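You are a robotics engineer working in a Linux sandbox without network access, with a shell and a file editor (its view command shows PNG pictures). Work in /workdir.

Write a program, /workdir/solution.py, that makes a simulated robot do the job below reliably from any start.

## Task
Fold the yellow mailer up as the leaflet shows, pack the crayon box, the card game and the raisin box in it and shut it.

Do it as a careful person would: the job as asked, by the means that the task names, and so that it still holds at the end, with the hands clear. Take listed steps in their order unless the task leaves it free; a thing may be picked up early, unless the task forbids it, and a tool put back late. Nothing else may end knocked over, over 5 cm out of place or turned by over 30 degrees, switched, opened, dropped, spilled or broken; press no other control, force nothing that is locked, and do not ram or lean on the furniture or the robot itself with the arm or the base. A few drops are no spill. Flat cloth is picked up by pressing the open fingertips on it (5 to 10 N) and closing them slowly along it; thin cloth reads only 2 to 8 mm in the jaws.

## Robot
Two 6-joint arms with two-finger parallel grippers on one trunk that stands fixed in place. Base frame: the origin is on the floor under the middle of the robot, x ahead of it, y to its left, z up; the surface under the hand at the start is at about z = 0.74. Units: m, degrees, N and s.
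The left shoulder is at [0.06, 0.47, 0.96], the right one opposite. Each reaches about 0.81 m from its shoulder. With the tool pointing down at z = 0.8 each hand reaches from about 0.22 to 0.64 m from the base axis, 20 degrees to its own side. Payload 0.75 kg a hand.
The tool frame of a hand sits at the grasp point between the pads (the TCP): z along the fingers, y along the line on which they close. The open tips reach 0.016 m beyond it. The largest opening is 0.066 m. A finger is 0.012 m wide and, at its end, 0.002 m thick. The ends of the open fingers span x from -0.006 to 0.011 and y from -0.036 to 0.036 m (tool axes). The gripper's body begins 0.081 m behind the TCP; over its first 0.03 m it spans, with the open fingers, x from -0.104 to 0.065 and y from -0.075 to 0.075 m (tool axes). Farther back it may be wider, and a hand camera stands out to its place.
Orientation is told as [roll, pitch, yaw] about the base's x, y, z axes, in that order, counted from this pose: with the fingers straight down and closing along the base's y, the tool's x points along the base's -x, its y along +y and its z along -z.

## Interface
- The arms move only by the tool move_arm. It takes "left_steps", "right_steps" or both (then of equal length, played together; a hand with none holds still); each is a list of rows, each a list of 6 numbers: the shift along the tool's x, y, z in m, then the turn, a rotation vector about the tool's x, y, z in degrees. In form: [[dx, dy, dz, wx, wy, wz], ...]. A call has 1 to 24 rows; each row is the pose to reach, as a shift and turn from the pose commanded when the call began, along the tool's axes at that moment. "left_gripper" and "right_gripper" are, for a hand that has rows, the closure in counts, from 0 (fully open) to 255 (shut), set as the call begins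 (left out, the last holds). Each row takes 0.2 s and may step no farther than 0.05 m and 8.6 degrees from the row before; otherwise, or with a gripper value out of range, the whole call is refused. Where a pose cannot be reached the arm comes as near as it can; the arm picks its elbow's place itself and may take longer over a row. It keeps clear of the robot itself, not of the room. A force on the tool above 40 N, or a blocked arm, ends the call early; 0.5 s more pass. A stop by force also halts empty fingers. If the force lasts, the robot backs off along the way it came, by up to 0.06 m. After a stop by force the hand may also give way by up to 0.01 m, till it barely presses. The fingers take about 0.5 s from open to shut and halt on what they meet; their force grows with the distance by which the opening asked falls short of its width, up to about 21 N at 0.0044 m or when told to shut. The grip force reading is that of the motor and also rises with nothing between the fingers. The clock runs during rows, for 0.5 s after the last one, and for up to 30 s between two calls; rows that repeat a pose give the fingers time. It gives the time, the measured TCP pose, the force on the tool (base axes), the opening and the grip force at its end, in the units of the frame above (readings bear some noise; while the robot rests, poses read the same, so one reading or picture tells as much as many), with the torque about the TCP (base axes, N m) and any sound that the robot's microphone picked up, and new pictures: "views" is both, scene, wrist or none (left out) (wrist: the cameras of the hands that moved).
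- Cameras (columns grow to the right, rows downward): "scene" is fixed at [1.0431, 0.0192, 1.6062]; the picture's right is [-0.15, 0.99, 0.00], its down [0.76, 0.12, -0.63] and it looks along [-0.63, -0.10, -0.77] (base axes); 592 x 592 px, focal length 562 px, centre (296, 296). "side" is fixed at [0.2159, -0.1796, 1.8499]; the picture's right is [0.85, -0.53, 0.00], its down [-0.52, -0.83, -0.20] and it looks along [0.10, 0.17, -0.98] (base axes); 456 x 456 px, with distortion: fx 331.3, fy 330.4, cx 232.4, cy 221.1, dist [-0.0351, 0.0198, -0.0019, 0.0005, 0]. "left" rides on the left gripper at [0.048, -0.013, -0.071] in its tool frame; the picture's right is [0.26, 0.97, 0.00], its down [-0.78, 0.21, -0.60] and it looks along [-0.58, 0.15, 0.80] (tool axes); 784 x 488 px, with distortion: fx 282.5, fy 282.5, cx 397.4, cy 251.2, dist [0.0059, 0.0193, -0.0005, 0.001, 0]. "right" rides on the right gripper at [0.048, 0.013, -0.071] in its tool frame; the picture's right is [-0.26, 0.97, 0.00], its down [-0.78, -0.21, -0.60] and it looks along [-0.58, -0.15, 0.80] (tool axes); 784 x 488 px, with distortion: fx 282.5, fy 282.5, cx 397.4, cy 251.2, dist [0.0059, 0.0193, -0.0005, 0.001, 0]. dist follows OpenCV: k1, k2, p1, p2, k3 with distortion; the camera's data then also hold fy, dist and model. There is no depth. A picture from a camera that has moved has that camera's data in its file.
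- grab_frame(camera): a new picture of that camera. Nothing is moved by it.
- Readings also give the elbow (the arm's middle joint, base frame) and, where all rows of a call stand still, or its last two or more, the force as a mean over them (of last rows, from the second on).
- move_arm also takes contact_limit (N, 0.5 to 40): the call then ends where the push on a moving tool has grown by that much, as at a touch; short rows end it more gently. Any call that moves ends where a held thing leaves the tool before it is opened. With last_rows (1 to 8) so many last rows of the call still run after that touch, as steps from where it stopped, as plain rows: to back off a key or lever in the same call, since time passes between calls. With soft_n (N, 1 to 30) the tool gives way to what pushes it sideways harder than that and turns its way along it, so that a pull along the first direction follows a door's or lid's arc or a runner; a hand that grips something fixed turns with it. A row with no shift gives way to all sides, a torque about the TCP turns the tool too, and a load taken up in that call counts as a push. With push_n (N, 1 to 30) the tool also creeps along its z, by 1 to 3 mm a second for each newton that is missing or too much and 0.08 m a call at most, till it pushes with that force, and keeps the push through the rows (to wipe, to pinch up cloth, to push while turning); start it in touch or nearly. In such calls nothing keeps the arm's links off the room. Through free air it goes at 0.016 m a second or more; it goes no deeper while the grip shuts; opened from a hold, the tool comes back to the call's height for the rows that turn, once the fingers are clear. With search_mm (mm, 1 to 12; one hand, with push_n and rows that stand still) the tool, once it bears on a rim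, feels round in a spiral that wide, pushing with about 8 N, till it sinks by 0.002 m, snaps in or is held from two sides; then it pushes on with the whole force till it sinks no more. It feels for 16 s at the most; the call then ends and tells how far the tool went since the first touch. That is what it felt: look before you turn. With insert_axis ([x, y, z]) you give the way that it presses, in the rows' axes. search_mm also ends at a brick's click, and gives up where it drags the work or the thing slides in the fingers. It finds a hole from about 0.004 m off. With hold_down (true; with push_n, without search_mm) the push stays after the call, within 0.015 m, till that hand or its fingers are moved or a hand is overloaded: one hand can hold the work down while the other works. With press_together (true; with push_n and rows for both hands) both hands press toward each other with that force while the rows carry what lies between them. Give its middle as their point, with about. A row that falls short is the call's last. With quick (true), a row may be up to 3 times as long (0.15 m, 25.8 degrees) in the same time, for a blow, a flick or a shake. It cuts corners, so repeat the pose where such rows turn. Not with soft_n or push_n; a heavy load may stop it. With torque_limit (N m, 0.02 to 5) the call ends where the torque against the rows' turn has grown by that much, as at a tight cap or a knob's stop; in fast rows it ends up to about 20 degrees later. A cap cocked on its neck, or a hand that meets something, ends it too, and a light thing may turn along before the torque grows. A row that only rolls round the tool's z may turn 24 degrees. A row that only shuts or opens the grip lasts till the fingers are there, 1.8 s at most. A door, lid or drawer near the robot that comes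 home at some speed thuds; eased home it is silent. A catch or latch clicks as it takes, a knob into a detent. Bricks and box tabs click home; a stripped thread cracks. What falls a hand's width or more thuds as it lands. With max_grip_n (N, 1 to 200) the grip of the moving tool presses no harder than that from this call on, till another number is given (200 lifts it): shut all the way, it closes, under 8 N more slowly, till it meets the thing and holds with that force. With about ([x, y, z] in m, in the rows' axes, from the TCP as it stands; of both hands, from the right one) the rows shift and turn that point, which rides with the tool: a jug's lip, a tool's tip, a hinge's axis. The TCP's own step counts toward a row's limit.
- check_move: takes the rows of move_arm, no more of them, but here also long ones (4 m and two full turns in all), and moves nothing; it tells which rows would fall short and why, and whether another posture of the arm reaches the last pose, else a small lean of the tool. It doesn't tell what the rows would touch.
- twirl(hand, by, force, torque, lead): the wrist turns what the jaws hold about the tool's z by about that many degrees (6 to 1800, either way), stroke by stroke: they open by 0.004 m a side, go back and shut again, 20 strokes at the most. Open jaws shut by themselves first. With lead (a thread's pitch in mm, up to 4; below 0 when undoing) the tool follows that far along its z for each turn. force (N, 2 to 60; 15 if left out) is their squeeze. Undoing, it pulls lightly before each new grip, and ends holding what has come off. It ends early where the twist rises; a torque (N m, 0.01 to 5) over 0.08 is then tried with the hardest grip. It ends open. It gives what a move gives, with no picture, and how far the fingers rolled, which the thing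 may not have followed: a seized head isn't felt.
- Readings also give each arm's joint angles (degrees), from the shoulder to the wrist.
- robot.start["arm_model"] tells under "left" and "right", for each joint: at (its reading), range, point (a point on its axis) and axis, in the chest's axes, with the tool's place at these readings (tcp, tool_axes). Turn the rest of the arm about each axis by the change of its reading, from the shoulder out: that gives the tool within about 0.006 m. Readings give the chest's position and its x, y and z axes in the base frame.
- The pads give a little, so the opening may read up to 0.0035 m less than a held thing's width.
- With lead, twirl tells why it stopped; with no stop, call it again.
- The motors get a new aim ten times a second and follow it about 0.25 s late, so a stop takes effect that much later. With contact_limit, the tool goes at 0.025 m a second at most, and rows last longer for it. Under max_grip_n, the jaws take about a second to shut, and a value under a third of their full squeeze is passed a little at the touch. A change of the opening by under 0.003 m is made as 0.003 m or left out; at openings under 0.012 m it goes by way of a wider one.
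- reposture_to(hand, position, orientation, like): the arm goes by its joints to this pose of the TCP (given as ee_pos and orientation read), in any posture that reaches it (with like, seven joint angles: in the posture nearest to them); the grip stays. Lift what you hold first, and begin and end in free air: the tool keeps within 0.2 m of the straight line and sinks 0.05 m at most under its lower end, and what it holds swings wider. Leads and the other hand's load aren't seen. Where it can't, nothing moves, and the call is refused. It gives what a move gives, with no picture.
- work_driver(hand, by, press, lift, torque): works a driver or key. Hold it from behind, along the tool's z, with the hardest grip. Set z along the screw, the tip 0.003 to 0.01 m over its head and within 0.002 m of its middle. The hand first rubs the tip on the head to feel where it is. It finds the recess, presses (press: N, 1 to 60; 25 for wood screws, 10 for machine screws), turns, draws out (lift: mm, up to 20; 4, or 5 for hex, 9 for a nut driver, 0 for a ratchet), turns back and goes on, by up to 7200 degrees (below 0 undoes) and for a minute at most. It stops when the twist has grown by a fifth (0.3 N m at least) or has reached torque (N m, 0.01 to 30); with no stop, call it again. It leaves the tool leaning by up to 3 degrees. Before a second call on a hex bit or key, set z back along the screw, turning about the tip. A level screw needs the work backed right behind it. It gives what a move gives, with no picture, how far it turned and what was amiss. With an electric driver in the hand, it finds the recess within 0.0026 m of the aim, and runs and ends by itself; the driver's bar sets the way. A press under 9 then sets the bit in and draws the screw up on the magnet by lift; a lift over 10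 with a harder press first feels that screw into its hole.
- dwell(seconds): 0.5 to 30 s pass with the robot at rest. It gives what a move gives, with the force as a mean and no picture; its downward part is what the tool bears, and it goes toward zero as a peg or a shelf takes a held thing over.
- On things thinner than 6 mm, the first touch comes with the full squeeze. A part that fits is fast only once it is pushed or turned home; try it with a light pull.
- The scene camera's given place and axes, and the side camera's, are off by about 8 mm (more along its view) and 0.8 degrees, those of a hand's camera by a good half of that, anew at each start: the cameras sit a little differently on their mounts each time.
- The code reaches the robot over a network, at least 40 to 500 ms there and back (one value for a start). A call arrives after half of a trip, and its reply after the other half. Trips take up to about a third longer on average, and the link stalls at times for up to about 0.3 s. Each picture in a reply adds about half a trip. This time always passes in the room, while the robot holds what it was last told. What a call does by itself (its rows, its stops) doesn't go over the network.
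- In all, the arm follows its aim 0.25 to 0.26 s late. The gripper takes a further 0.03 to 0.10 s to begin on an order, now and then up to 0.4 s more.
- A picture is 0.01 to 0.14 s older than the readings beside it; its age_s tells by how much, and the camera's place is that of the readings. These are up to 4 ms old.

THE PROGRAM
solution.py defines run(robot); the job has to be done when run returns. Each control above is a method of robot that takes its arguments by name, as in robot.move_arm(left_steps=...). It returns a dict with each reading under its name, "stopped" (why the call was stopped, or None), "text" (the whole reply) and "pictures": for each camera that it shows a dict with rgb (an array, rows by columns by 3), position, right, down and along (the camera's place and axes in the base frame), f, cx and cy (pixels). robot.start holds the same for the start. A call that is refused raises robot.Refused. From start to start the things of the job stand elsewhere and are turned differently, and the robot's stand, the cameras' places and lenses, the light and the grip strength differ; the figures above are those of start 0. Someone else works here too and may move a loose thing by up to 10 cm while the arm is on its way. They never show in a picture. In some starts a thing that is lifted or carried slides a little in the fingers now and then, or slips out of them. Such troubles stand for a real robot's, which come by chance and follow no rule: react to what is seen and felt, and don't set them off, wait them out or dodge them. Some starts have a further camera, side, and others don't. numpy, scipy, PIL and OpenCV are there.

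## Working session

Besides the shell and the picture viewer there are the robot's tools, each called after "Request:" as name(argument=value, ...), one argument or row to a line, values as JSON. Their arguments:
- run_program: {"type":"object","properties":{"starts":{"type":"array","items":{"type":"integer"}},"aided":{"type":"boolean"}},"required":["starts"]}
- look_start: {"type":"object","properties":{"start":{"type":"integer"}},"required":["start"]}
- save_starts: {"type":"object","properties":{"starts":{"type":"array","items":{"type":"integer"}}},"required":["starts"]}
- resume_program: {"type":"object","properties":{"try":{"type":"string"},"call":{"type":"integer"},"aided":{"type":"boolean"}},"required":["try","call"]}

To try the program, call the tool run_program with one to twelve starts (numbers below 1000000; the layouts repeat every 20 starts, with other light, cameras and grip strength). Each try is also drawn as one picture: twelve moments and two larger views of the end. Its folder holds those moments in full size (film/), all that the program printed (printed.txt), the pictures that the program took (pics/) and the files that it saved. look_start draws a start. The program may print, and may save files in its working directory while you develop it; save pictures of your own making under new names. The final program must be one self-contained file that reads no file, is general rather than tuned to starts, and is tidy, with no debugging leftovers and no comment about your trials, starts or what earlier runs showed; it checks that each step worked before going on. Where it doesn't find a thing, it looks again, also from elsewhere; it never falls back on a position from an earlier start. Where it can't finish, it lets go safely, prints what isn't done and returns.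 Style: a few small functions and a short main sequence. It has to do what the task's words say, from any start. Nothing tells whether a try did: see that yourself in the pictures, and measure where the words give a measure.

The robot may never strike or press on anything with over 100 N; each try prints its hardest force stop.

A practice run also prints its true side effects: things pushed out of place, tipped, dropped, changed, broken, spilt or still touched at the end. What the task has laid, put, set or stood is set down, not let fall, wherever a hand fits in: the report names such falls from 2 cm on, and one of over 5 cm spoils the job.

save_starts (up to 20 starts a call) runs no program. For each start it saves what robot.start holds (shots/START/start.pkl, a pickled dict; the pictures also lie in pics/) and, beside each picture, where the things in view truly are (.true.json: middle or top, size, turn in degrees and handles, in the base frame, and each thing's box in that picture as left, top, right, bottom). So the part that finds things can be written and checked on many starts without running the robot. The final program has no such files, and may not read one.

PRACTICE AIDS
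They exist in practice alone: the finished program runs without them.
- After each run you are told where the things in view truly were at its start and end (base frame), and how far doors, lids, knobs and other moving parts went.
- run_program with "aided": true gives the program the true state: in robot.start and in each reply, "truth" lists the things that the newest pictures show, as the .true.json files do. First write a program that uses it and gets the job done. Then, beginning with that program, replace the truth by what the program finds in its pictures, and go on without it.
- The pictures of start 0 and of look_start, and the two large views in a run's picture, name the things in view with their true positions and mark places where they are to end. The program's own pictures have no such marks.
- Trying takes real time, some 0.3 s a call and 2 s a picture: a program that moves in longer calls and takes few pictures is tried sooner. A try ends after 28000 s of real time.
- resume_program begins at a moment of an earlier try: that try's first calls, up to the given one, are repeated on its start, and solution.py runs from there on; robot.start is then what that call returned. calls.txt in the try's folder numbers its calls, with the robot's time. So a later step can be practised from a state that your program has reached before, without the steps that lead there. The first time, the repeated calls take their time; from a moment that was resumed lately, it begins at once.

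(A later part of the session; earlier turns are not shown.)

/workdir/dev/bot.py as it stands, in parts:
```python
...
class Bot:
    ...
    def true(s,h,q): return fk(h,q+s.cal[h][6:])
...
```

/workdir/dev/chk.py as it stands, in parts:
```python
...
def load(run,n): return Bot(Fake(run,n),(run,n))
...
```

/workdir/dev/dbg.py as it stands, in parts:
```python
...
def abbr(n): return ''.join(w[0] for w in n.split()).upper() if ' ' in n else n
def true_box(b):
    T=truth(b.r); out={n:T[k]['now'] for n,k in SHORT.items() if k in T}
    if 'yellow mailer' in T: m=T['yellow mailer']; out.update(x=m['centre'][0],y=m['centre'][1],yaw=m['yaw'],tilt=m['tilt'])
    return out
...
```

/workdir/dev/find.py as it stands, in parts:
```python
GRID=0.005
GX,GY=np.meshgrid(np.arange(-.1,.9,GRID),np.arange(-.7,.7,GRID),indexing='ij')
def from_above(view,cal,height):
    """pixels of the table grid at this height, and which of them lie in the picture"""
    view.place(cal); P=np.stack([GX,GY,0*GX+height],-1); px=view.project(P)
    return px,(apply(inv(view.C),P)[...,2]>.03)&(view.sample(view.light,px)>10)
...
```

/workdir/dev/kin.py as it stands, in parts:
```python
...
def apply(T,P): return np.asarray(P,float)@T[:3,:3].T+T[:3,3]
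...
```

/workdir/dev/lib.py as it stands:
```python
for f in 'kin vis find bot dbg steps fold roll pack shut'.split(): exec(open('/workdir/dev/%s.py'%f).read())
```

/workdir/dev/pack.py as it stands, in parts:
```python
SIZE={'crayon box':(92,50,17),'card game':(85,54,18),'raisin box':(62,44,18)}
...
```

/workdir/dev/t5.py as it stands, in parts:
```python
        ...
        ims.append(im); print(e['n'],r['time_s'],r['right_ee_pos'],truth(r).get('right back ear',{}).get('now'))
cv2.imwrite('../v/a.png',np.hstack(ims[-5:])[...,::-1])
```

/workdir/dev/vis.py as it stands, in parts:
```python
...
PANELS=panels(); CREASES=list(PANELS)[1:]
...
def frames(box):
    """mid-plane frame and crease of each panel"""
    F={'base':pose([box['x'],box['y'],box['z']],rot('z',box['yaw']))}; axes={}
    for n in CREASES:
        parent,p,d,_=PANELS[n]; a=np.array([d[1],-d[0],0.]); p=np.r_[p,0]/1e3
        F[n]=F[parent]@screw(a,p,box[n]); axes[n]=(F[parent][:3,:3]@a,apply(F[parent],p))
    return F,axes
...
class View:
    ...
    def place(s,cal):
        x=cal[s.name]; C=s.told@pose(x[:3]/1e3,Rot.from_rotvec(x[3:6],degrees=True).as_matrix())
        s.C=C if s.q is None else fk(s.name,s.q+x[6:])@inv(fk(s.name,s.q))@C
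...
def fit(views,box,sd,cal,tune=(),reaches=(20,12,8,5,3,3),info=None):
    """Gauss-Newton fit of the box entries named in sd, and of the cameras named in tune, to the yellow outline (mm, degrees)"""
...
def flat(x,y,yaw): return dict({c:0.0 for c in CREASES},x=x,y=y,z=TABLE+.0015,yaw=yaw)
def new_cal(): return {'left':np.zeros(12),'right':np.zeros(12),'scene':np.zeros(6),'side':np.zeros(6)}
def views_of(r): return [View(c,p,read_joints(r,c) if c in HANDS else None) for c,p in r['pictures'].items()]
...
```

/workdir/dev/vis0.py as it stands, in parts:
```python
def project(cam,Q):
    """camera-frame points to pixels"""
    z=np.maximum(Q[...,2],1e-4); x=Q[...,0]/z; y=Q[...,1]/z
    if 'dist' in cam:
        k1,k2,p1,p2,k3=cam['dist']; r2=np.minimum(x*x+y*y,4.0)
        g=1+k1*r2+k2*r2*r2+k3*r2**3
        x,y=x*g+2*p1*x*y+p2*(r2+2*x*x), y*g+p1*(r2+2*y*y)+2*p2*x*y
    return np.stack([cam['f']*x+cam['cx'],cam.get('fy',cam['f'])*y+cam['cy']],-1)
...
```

Request:
resume_program(
  try="065_start16",
  call=528,
  aided=true,
)

```text
start 16: the program ran to its end; ended at 1011 s after 48 calls; force stops 0; side effects: none; picture: runs/069_start16/film.png
truly, at the start (base frame, m): yellow mailer middle [0.35, 0.145, 0.741], turned 146.0 degrees; crayon box middle [0.357, 0.363, 0.748], turned -25.0 degrees; yellow mailer inside top [0.348, 0.142, 0.743], turned 146.0 degrees; card game middle [0.551, -0.341, 0.749], turned -67.0 degrees; raisin box middle [0.368, -0.368, 0.749], turned 21.0 degrees; yellow mailer front wall middle [0.4, 0.219, 0.741], turned to 0.0 degrees (shut 90.0, open 0.0); yellow mailer left lid wing middle [0.344, -0.064, 0.741], turned to 0.0 degrees (shut 90.0, open 0.0); yellow mailer right front ear middle [0.299,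 0.284, 0.741], turned to -0.0 degrees (shut 90.0, open 0.0); yellow mailer right outer wall middle [0.241, 0.218, 0.741], turned to -0.0 degrees (shut 90.0, open 0.0); yellow mailer left front ear middle [0.499, 0.151, 0.741], turned to -0.0 degrees (shut 90.0, open 0.0); yellow mailer back wall middle [0.301, 0.071, 0.741], turned to -0.0 degrees (shut 90.0, open 0.0); yellow mailer tuck flap middle [0.206, -0.072, 0.741], turned to -0.0 degrees (shut 90.0, open 0.0); yellow mailer left outer wall middle [0.459, 0.072, 0.741], turned to -0.0 degrees (shut 90.0, open 0.0); yellow mailer right wall top middle [0.211, 0.238, 0.741], turned to -0.0 degrees (shut 90.0, open 0.0); yellow mailer lid middle [0.252, -0.002, 0.741], turned to -0.0 degrees (shut 90.0, open 0.0); yellow mailer right back ear middle [0.202, 0.139, 0.741], turned to 0.0 degrees (shut 90.0, open 0.0)
truly, at the end (base frame, m): yellow mailer middle [0.411, -0.004, 0.741], turned -90.0 degrees; yellow mailer right wall top middle [0.411, -0.099, 0.807], turned to 80.6 degrees (shut 90.0, open 0.0); yellow mailer left wall top middle [0.411, 0.091, 0.807], turned to 81.6 degrees (shut 90.0, open 0.0); yellow mailer right front ear middle [0.38, -0.099, 0.773], turned to 89.5 degrees (shut 90.0, open 0.0); yellow mailer right outer wall middle [0.411, -0.103, 0.774], turned to 89.6 degrees (shut 90.0, open 0.0); yellow mailer right lid wing middle [0.413, -0.088, 0.78], turned to 97.4 degrees (shut 90.0, open 0.0); yellow mailer right inner wall middle [0.411, -0.096, 0.776], turned to 98.7 degrees (shut 90.0, open 0.0); yellow mailer left outer wall middle [0.411, 0.094, 0.774], turned to 89.6 degrees (shut 90.0, open 0.0); yellow mailer left inner wall middle [0.411, 0.087, 0.776], turned to 97.7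 degrees (shut 90.0, open 0.0); yellow mailer left lid wing middle [0.412, 0.079, 0.781], turned to 99.6 degrees (shut 90.0, open 0.0); yellow mailer lid middle [0.412, -0.004, 0.804], turned to 91.4 degrees (shut 90.0, open 0.0); yellow mailer front wall middle [0.354, -0.004, 0.774], turned to 89.3 degrees (shut 90.0, open 0.0); yellow mailer tuck flap middle [0.357, -0.004, 0.773], turned to 88.2 degrees (shut 90.0, open 0.0); yellow mailer back wall middle [0.467, -0.004, 0.774], turned to 91.0 degrees (shut 90.0, open 0.0); leaflet middle [0.781, -0.155, 0.873], turned -105.0 degrees
truly, parts that move: yellow mailer front wall turns from 90 (shut) to 0 (open) degrees: 0 at the start, 0 to 89.5 on the way, 89.3 at the end; yellow mailer left lid wing turns from 90 (shut) to 0 (open) degrees: 0 at the start, 0 to 99.8 on the way, 99.6 at the end; yellow mailer right front ear turns from 90 (shut) to 0 (open) degrees: -0 at the start, -0 to 89.5 on the way, 89.5 at the end; yellow mailer right outer wall turns from 90 (shut) to 0 (open) degrees: -0 at the start, -0 to 89.6 on the way, 89.6 at the end; yellow mailer left front ear turns from 90 (shut) to 0 (open) degrees: -0 at the start, -0 to -0 on the way, -0 at the end; yellow mailer back wall turns from 90 (shut) to 0 (open) degrees: -0 at the start, -0 to 91.2 on the way, 91 at the end; yellow mailer tuck flap turns from 90 (shut) to 0 (open) degrees: -0 at the start, -0 to 115.1 on the way, 88.2 at the end; yellow mailer left outer wall turns from 90 (shut) to 0 (open) degrees: -0 at the start, -0 to 89.6 on the way, 89.6 at the end
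533 68[] back=91 lid=8 tuck=81 LW=100 RW=98 | 384 -5 -88 t0 l[ 2 -1 -4] r[0 2 0] 
536 90[] back=91 lid=13 tuck=100 LW=100 RW=98 | 384 -5 -88 t0 l[ 2 -1 -2] r[0 2 0] 
539 110[] back=91 lid=18 tuck=115 LW=100 RW=98 | 385 -5 -88 t0 l[ 2 -2  1] r[0 1 0] 
542 clamp[] front=89 back=91 lid=24 tuck=115 LW=100 RW=98 | 393 -5 -89 t0 l[ 1 -2 -6] r[0 2 0] l.fing~tuck:4
545 lid30[] front=89 back=91 lid=33 tuck=115 LW=100 RW=98 | 393 -5 -89 t0 l[1 0 0] r[0 1 0] 
TEXT 546 stopped in row 5 (left hand): the held thing left the tool; the commanded pose is now the measured one []
549 lid45[] front=90 back=91 lid=50 tuck=108 LW=100 RW=98 | 398 -6 -90 t0 l[1 0 2] r[-1  1  0] 
552 lid55[] front=90 back=91 lid=56 tuck=107 LW=100 RW=98 | 405 -7 -90 t0 l[0 2 7] r[-2  1  0] 
555 lid61[] front=90 back=91 lid=62 tuck=106 LW=100 RW=97 | 413 -8 -90 t0 l[-1  1  7] r[-2  1  0] 
558 off[] front=89 back=91 lid=65 tuck=105 LW=100 RW=97 | 413 -7 -90 t0 l[-1  0  8] r[-2  1  0] 
561 78[] front=89 back=91 lid=81 tuck=97 LW=100 RW=97 | 411 -6 -90 t0 l[ 2 -1  3] r[-2  1  0] 
564 90[] front=89 back=91 lid=91 tuck=88 LW=100 RW=97 | 411 -5 -90 t0 l[2 1 6] r[-2  1  0] 
567 home[] front=89 back=91 lid=91 tuck=88 LW=100 RW=97 | 411 -5 -90 t0 l[3 1 5] r[-2  1  0] 
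570 end front=89 back=91 lid=91 tuck=88 LW=100 RW=97 | 411 -4 -90 t0 l[0 1 8] r[-2  1  0] 
576 final front=89 back=91 lid=91 tuck=88 LW=100 RW=97 | 411 -4 -90 t0 l[1 2 4] r[2 3 1]
```

```bash
cd /workdir
ls runs/069_start16/pics | tail -8 | tr '\n' ' '; dev/mont 2 .7 $(ls runs/069_start16/pics/*.png | tail -4); grep -n "" runs/069_start16/calls.txt | sed -n '544,548p' | cut -c1-300
```

```text
625_side.json 625_side.png 626_scene.json 626_scene.png 627_left.json 627_left.png 628_right.json 628_right.png 544:544 979.4 s grab_frame
545:545 979.6 s grab_frame
546:546 981.7 s move_arm
547:547 982.5 s move_arm
548:548 982.6 s grab_frame
```

View /workdir/v/a.png

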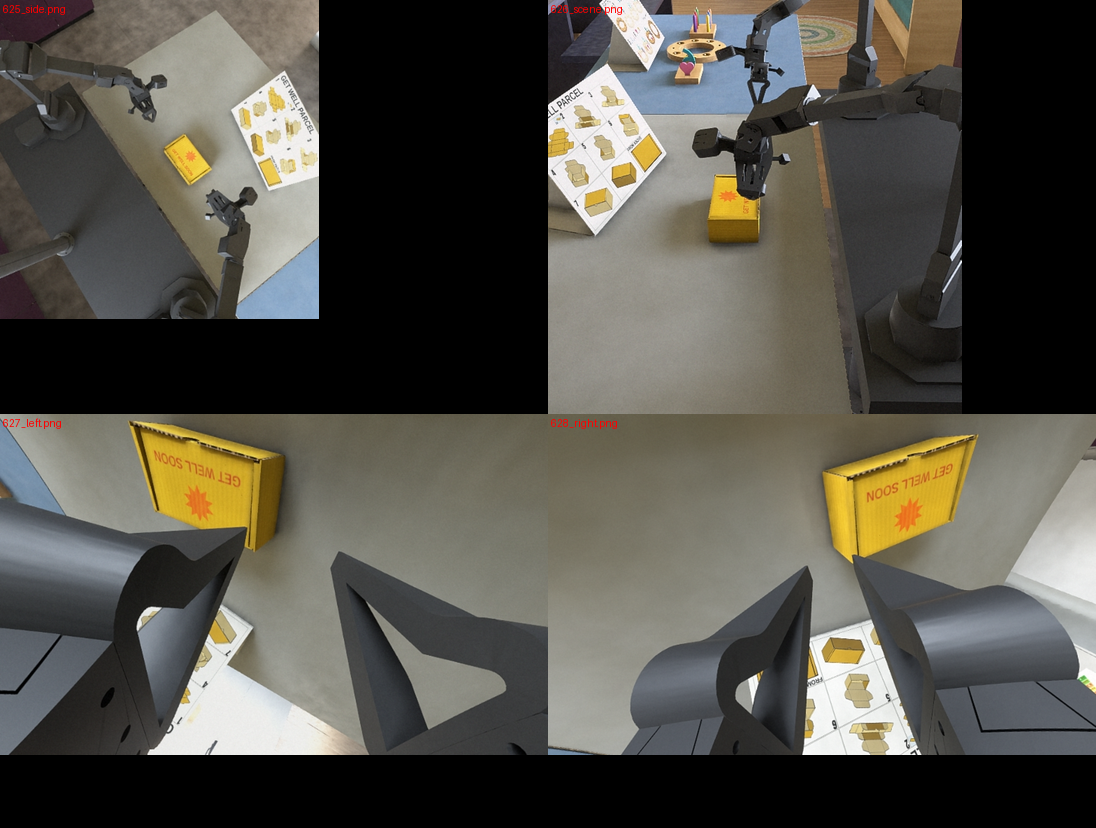

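```bash
cd /workdir/dev; cat > t2.py <<'EOF'
exec(open('chk.py').read())
import glob,time
rng=np.random.default_rng(0); cases=[]
for f in sorted(glob.glob('../runs/0[3-6]*/log.pkl')):
    L=pickle.load(open(f,'rb'))
    for i in range(3,len(L)):
        if [list(x['r']['pictures']) for x in L[i-3:i+1]]==[['side'],['scene'],['left'],['right']]: cases.append((f[8:11],L[i-3:i+1]))
pickle.dump(cases,open('/tmp/cases.pkl','wb'))
for name,L in cases:
    class b: pass
    t={}
    for x in L: b.r=x['r']; t.update(true_box(b))
    t.pop('tilt',0); box={**L[-1]['box'],**t}; views=[v for x in L[1:] for v in views_of(x['r'])]
    keys=[k for k in CREASES if abs(box[k])>3 and 'top' not in k]; sd=dict({k:10 for k in keys},x=10,y=10,yaw=4)
    g={k:box[k]+rng.normal()*sd.get(k,0)*.5*(1e-3 if k in 'xy' else 1) for k in box}; t0=time.time(); info={}
    o=fit(views,g,sd,L[-1]['cal'],info=info)
    print(name,L[-1]['n'],' '.join('%s%.0f%+.0f'%(abbr(k),box[k],o[k]-box[k]) for k in keys),'| %.1f %.1f %.1f'%((o['x']-box['x'])*1e3,(o['y']-box['y'])*1e3,o['yaw']-box['yaw']),[len(s[0]) for s in info['seen']],'%.1fs'%(time.time()-t0))
T=pickle.load(open('truth.pkl','rb'))
for n in SIZE:
    P=np.array([T[s][n]['centre'] for s in T if n in T[s]]); d=np.hypot(P[:,0]-.06,abs(P[:,1])-.47); print(n,len(P),P.min(0),P.max(0),np.sort(d)[[0,1,-4,-3,-2,-1]])
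print([ (s,T[s]['leaflet']['centre'],T[s]['leaflet']['yaw']) for s in T if 'leaflet' in T[s]])
P=np.array([T[s]['yellow mailer']['centre'] for s in T]); print(P.min(0),P.max(0))
EOF
python3 t2.py
```

```text
032 70 LBE89+3 | -0.1 -0.2 -0.0 [376, 207, 207] 0.2s
032 99 LBE89+3 RBE89+3 | -0.1 0.3 0.5 [378, 183, 255] 0.2s
034 122 back38-13 LBE88+5 RBE82+6 | 0.2 -0.4 -0.1 [282, 173, 218] 0.2s
035 123 back48-19 LBE88+3 RBE82+4 | -0.3 0.0 -0.1 [297, 202, 259] 0.2s
036 117 LBE89+2 RBE86+0 | 0.1 -0.8 -0.2 [208, 69, 77] 0.2s
036 126 LBE89-23 RBE86-1 | -0.6 -0.2 -0.0 [199, 143, 172] 0.3s
041 227 front82+3 back41-0 LBE89+4 RFE88-7 RBE86+3 RI12+1 | -0.2 -0.8 0.4 [216, 283, 338] 0.2s
050 280 front82+4 back86+1 LFE89+0 LBE89+4 LI11+1 RFE88+1 RBE88+3 RI12-1 | 0.0 -0.7 0.3 [335, 33, 145] 0.1s
050 285 front82+3 back89+0 LFE89+8 LBE88+3 LI11-2 RFE88+8 RBE88+1 RI12-2 | -0.0 -0.7 0.4 [381, 30, 149] 0.2s
050 290 front82+2 back91+1 LFE89-3 LBE89+7 LI11-1 RFE88-6 RBE88-9 RI12-2 | 0.1 -0.9 0.6 [478, 28, 141] 0.2s
054 255 front85+3 back41-0 LFE90+6 LBE89+4 LI35+1 RFE90+6 RBE86+4 RI26+0 | -1.0 0.7 -0.2 [208, 371, 345] 0.3s
057 277 front85-1 back80+12 LFE90-5 LBE93+9 LI35+1 RFE90-3 RBE89-5 RO81+6 RI30-8 | 2.7 -0.6 1.3 [386, 74, 124] 0.2s
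057 290 front85+1 back91+0 LFE90+11 LBE96+6 LI35+2 RFE89-0 RBE89-1 RO88-1 RI56-0 | 0.1 -0.3 -0.1 [335, 72, 163] 0.2s
058 313 front85-1 back91+0 LFE90-2 LBE93+5 LI35+0 RFE90+13 RBE90+2 RO90+1 RI111+2 | 1.6 -0.4 1.1 [510, 71, 74] 0.3s
059 329 front86+1 back91-0 LFE90-16 LBE94+3 LI35+3 RFE90-6 RBE90-13 RO90-7 RI110+6 | -0.6 -0.7 -0.1 [366, 73, 63] 0.2s
061 386 front88+6 back90+0 LFE85-2 LBE90-12 LO48-0 LI78-1 RFE90-5 RBE90-6 RO90-2 RI99+8 | -1.1 -0.3 0.1 [351, 233, 298] 0.3s
062 388 front88+3 back90+0 LFE90-7 LBE89-7 LO90-2 LI98+8 RFE90-5 RBE90-6 RO90-2 RI99+8 | -0.7 -0.1 0.3 [358, 267, 337] 0.3s
063 451 front88+2 back90-0 LFE90-8 LBE89-8 LO90-1 LI98+8 RFE90-6 RBE90+10 RO90-2 RI99+8 | -0.4 0.1 0.3 [361, 230, 262] 0.3s
069 576 front89-2 back91+1 lid91-8 tuck88+2 LFE90-10 LBE90-7 LW100-1 LO90-1 LI98+8 RFE90-7 RBE90-5 RW97+3 RO90-1 RI99+8 | 0.1 -0.3 0.3 [485, 478, 502] 0.3s
crayon box 20 [0.231 0.119 0.748] [0.606 0.44  0.748] [0.1942 0.212  0.5152 0.527  0.5466 0.6491]
card game 20 [ 0.225 -0.524  0.749] [ 0.588 -0.183  0.749] [0.186  0.217  0.4887 0.5077 0.5464 0.5514]
raisin box 20 [ 0.292 -0.454  0.749] [ 0.567 -0.162  0.749] [0.2375 0.3164 0.5025 0.5046 0.5059 0.5856]
[]
[ 0.251 -0.207  0.741] [0.403 0.145 0.741]
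```

```bash
cd /workdir/dev; cat > t3.py <<'EOF'
exec(open('chk.py').read())
T=pickle.load(open('truth.pkl','rb')); tiles=[]; tops=[]
for s in range(20):
    r=pickle.load(open('../shots/%d/start.pkl'%s,'rb')); cal=new_cal(); col=[]; V=views_of(r)
    for n in SIZE:
        v=[v for v in V if v.name=='scene'][0]; v.place(cal); p=v.project(np.array(T[s][n]['centre']))
        col.append(cv2.getRectSubPix(v.rgb,(70,70),tuple(map(float,p))))
    tiles.append(np.vstack(col))
    im=np.zeros(GX.shape+(3,),'u1')
    for v in [v for v in V if v.name=='scene']+[v for v in V if v.name=='side']:
        px,ok=from_above(v,cal,.742); w=cv2.remap(v.rgb,px.astype('f4'),None,cv2.INTER_LINEAR); im[ok]=w[ok]
    F,_=frames(flat(.3,0,-90))
    for n,A in F.items():
        P=apply(A,np.c_[np.array(PANELS[n][3])/1e3,np.zeros(len(PANELS[n][3]))]); cv2.polylines(im,[np.round(np.c_[(P[:,1]+.7)/GRID,(P[:,0]+.1)/GRID]).astype('i4')],True,(255,0,255),1)
    im=im[::-1,::-1][:165].copy(); cv2.putText(im,str(s),(3,14),0,.5,(255,0,0),2); tops.append(im)
A=np.hstack(tiles); Bm=np.vstack([np.hstack(tops[i:i+5]) for i in range(0,20,5)])
cv2.imwrite('../v/a.png',np.vstack([A,Bm])[...,::-1])
EOF
python3 t3.py
```

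```text
(no output)
```

View /workdir/v/a.png

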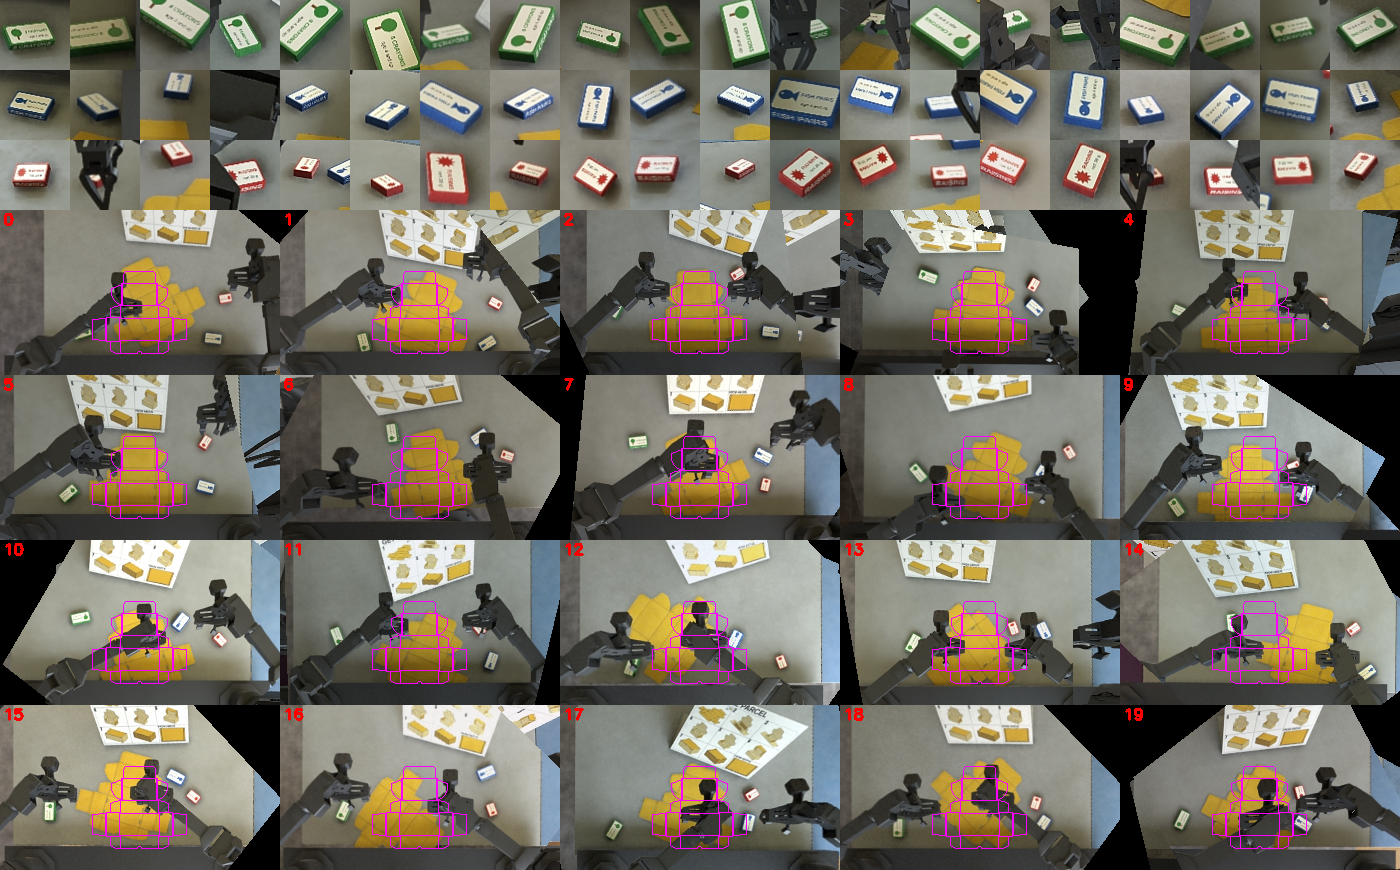

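```bash
cd /workdir; dev/mont 3 .62 shots/17/pics/000_scene.png shots/17/pics/000_left.png shots/5/pics/000_scene.png; grep -l '"leaflet"' shots/*/pics/*.true.json | head -3; python3 - <<'EOF'
import json,glob
for s in range(20):
    for f in glob.glob('/workdir/shots/%d/pics/*.true.json'%s):
        d=json.load(open(f)); d=d if isinstance(d,list) else d.get('things',d)
        x=[t for t in d if 'leaflet' in t['name']]
        if x: print(s,{k:v for k,v in x[0].items() if k not in('name','box')}); break
EOF
```

```text
(no output)
```

View /workdir/v/a.png

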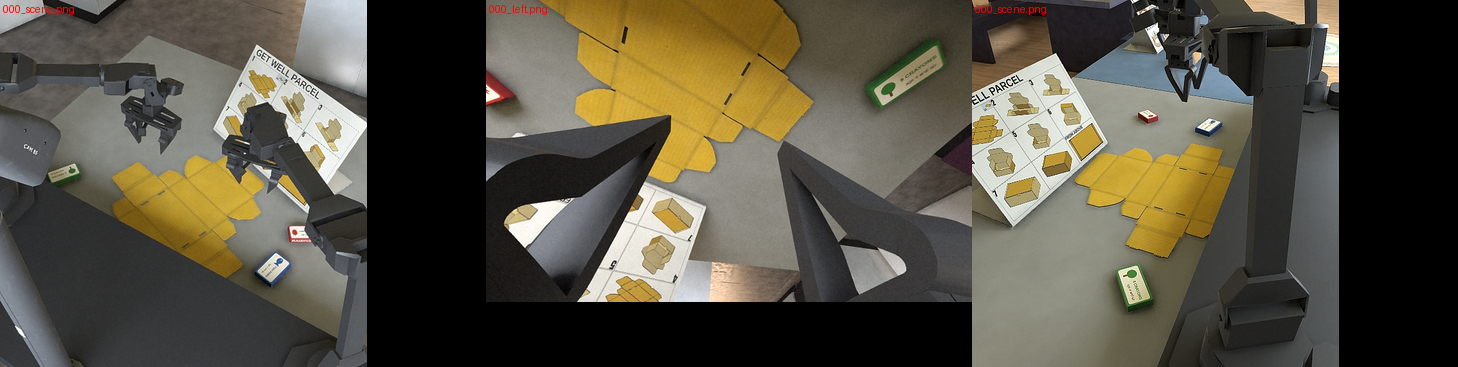

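```bash
cd /workdir/dev; cat > t.py <<'EOF'
exec(open('chk.py').read())
L=pickle.load(open('../runs/069_start16/log.pkl','rb'))
class b: pass
for x in L[2:9]: b.r=x['r']; t=true_box(b); print(x['n'],list(x['r']['pictures']),t.get('lid'),t.get('tuck'),len(t))
print([k for k in L[-1]['r']])
EOF
python3 t.py; sed -n '/def run/,$p' ../runs/052_start16/solution.py; sed -n '/def run/,$p' ../runs/053_start16/solution.py;  sed -n '/def run/,$p' ../runs/054_start16/solution.py; cat ../runs/052_start16/printed.txt ../runs/053_start16/printed.txt | cut -c1-150
```

```text
530 [] -1.4 54.5 15
531 [] 8.1 81.0 15
532 ['side'] 8.1 81.0 15
533 ['scene'] 8.1 81.0 15
534 [] 13.3 100.0 15
535 ['side'] 13.3 100.0 15
536 ['scene'] 13.3 100.0 15
['stopped', 'time_s', 'left_ee_pos', 'left_orientation', 'left_contact_force', 'left_wrist_torque', 'left_width', 'left_finger_force', 'left_joint angles', 'left_elbow', 'right_ee_pos', 'right_orientation', 'right_contact_force', 'right_wrist_torque', 'right_width', 'right_finger_force', 'right_joint angles', 'right_elbow', 'chest position', 'chest axes', 'truth', 'pictures', "left joints allow a turn about the tool's z of", "right joints allow a turn about the tool's z of", 'taken', 'left_mean force', 'right_mean force', 'heard', 'stopped in row 5 (left hand)']
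def run(robot):
    b=Bot(robot,('040_start16',171)); h='right'; out=(0,-1)
    try:
        at=finger_at(b,h,(60,-56.5),out,30,20); tip=lambda a:at(*(48*cs(a)+1.5*cs(a-90)+[0,1.5]),15)
        for top,F in ((141,3),(145,4),(150,6),(155,8),(160,10)):
            work(b,h,[tip(top)],F*np.r_[0,cs(top)[1],cs(top)[0]],step=.002,hold=1); print(b.r[h+'_contact_force']); rep(b,'top%d'%top,('side','scene',h))
        work(b,h,[tip(a) for a in np.arange(top,55,-12)],step=.005,hold=1); rep(b,'rest')
    finally: b.save()
def run(robot):
    b=Bot(robot,('052_start16',191)); h,k='right','left'; out=(0,-1)
    try:
        at=finger_at(b,h,(60,-56.5),out,30,20); tip=lambda a:at(*(48*cs(a)+1.5*cs(a-90)+[0,1.5]),15)
        b.call('dwell',seconds=30)
        work(b,h,[tip(a) for a in np.arange(160,65,-12)],step=.005,hold=1); let_go(b,h,.06); rep(b,'rest',('side','scene')); use_truth(b)
        fold_front_ear(b,h,90); rep(b,'ear',('side','scene')); use_truth(b)
        pry(b,h,(166.7,0),(1,0),66); rep(b,'rest',('side','scene')); use_truth(b)
    finally: b.save()
def run(robot):
    b=Bot(robot,('053_start16',196)); h,k='right','left'
    try:
        use_truth(b); fold_front_ear(b,h); rep(b,'ear',('side','scene')); use_truth(b)
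        pry(b,h,(166.7,0),(1,0),66,top=78); rep(b,'rest',('side','scene')); use_truth(b)
        let_go(b,h,.12); let_go(b,k,.12); hold(b,h,35,20,22,0,100); fold_front_ear(b,k); rep(b,'ear',('side','scene')); use_truth(b)
        pry(b,k,(166.7,0),(1,0),66,top=78); rep(b,'rest'); let_go(b,h,.12); let_go(b,k,.05); peek(b,'free')
    finally: b.save()
[-9.5, -7.7, 7.1]
175 top141 front=139 back=41 LFE=-8 LBE=89 RFE=-8 RBE=86 | 399 4 -86 t0 l[ 5 -2  0] r[ 3 -2 -2] 
[-9.8, -6.7, 10.8]
179 top145 front=142 back=41 LFE=-14 LBE=89 RFE=-14 RBE=86 | 399 4 -85 t0 l[ 5 -2  0] r[ 2 -2 -1] 
[-8.1, -3.5, 15.5]
183 top150 front=147 back=41 LFE=-28 LBE=89 RFE=-28 RBE=86 | 400 4 -85 t0 l[ 5 -2  0] r[ 2 -2  0] 
[-5.9, -0.5, 16.8]
187 top155 front=153 back=41 LFE=-50 LBE=89 RFE=-50 RBE=86 | 400 4 -85 t0 l[ 5 -2  0] r[ 2 -1  1] 
[-2.5, 1.5, 15.3]
191 top160 front=160 back=41 LFE=-72 LBE=89 RFE=-72 RBE=86 | 400 4 -85 t0 l[ 5 -2  0] r[ 2 -1 -1] hands:28
194 rest front=87 back=41 LFE=-36 LBE=89 RFE=-36 RBE=86 | 400 4 -85 t0 l[ 5 -2  0] r[0 2 1] 
196 rest front=95 back=41 LFE=-42 LBE=89 RFE=-42 RBE=86 | 400 4 -85 t0 l[ 5 -2  0] r[ 1  2 -1] 
Traceback (most recent call last):
  File "solution.py", line 543, in run
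    fold_front_ear(b,h,90); rep(b,'ear',('side','scene')); use_truth(b)
    ~~~~~~~~~~~~~~^^^^^^^^
  File "solution.py", line 473, in fold_front_ear
    end=next(a for a in range(152,100,-2) if path_ok(h,[at(x) for x in np.linspace(start,a,9)],b.solve(h,T),5)); print('end',end)
  File "solution.py", line 473, in <genexpr>
    end=next(a for a in range(152,100,-2) if path_ok(h,[at(x) for x in np.linspace(start,a,9)],b.solve(h,T),5)); print('end',end)
                                                                                               ~~~~~~~^^^^^
  File "solution.py", line 245, in solve
    if q is None or np.any(q-off<LIM[:,0]+2) or np.any(q-off>LIM[:,1]-2): raise Trouble('the %s hand cannot reach %s %s'%(h,T[:3,3],q))
                                                                          ^^^^^^^^^^^^^^^^^^^^^^^^^^^^^^^^^^^^^^^^^^^^^^^^^^^^^^^^^^^^^
<run_path>.Trouble: the right hand cannot reach [ 0.3327 -0.1278  0.8027] [ 49.7502  32.2127  94.7266   4.4518  56.9093 174.1935]
```

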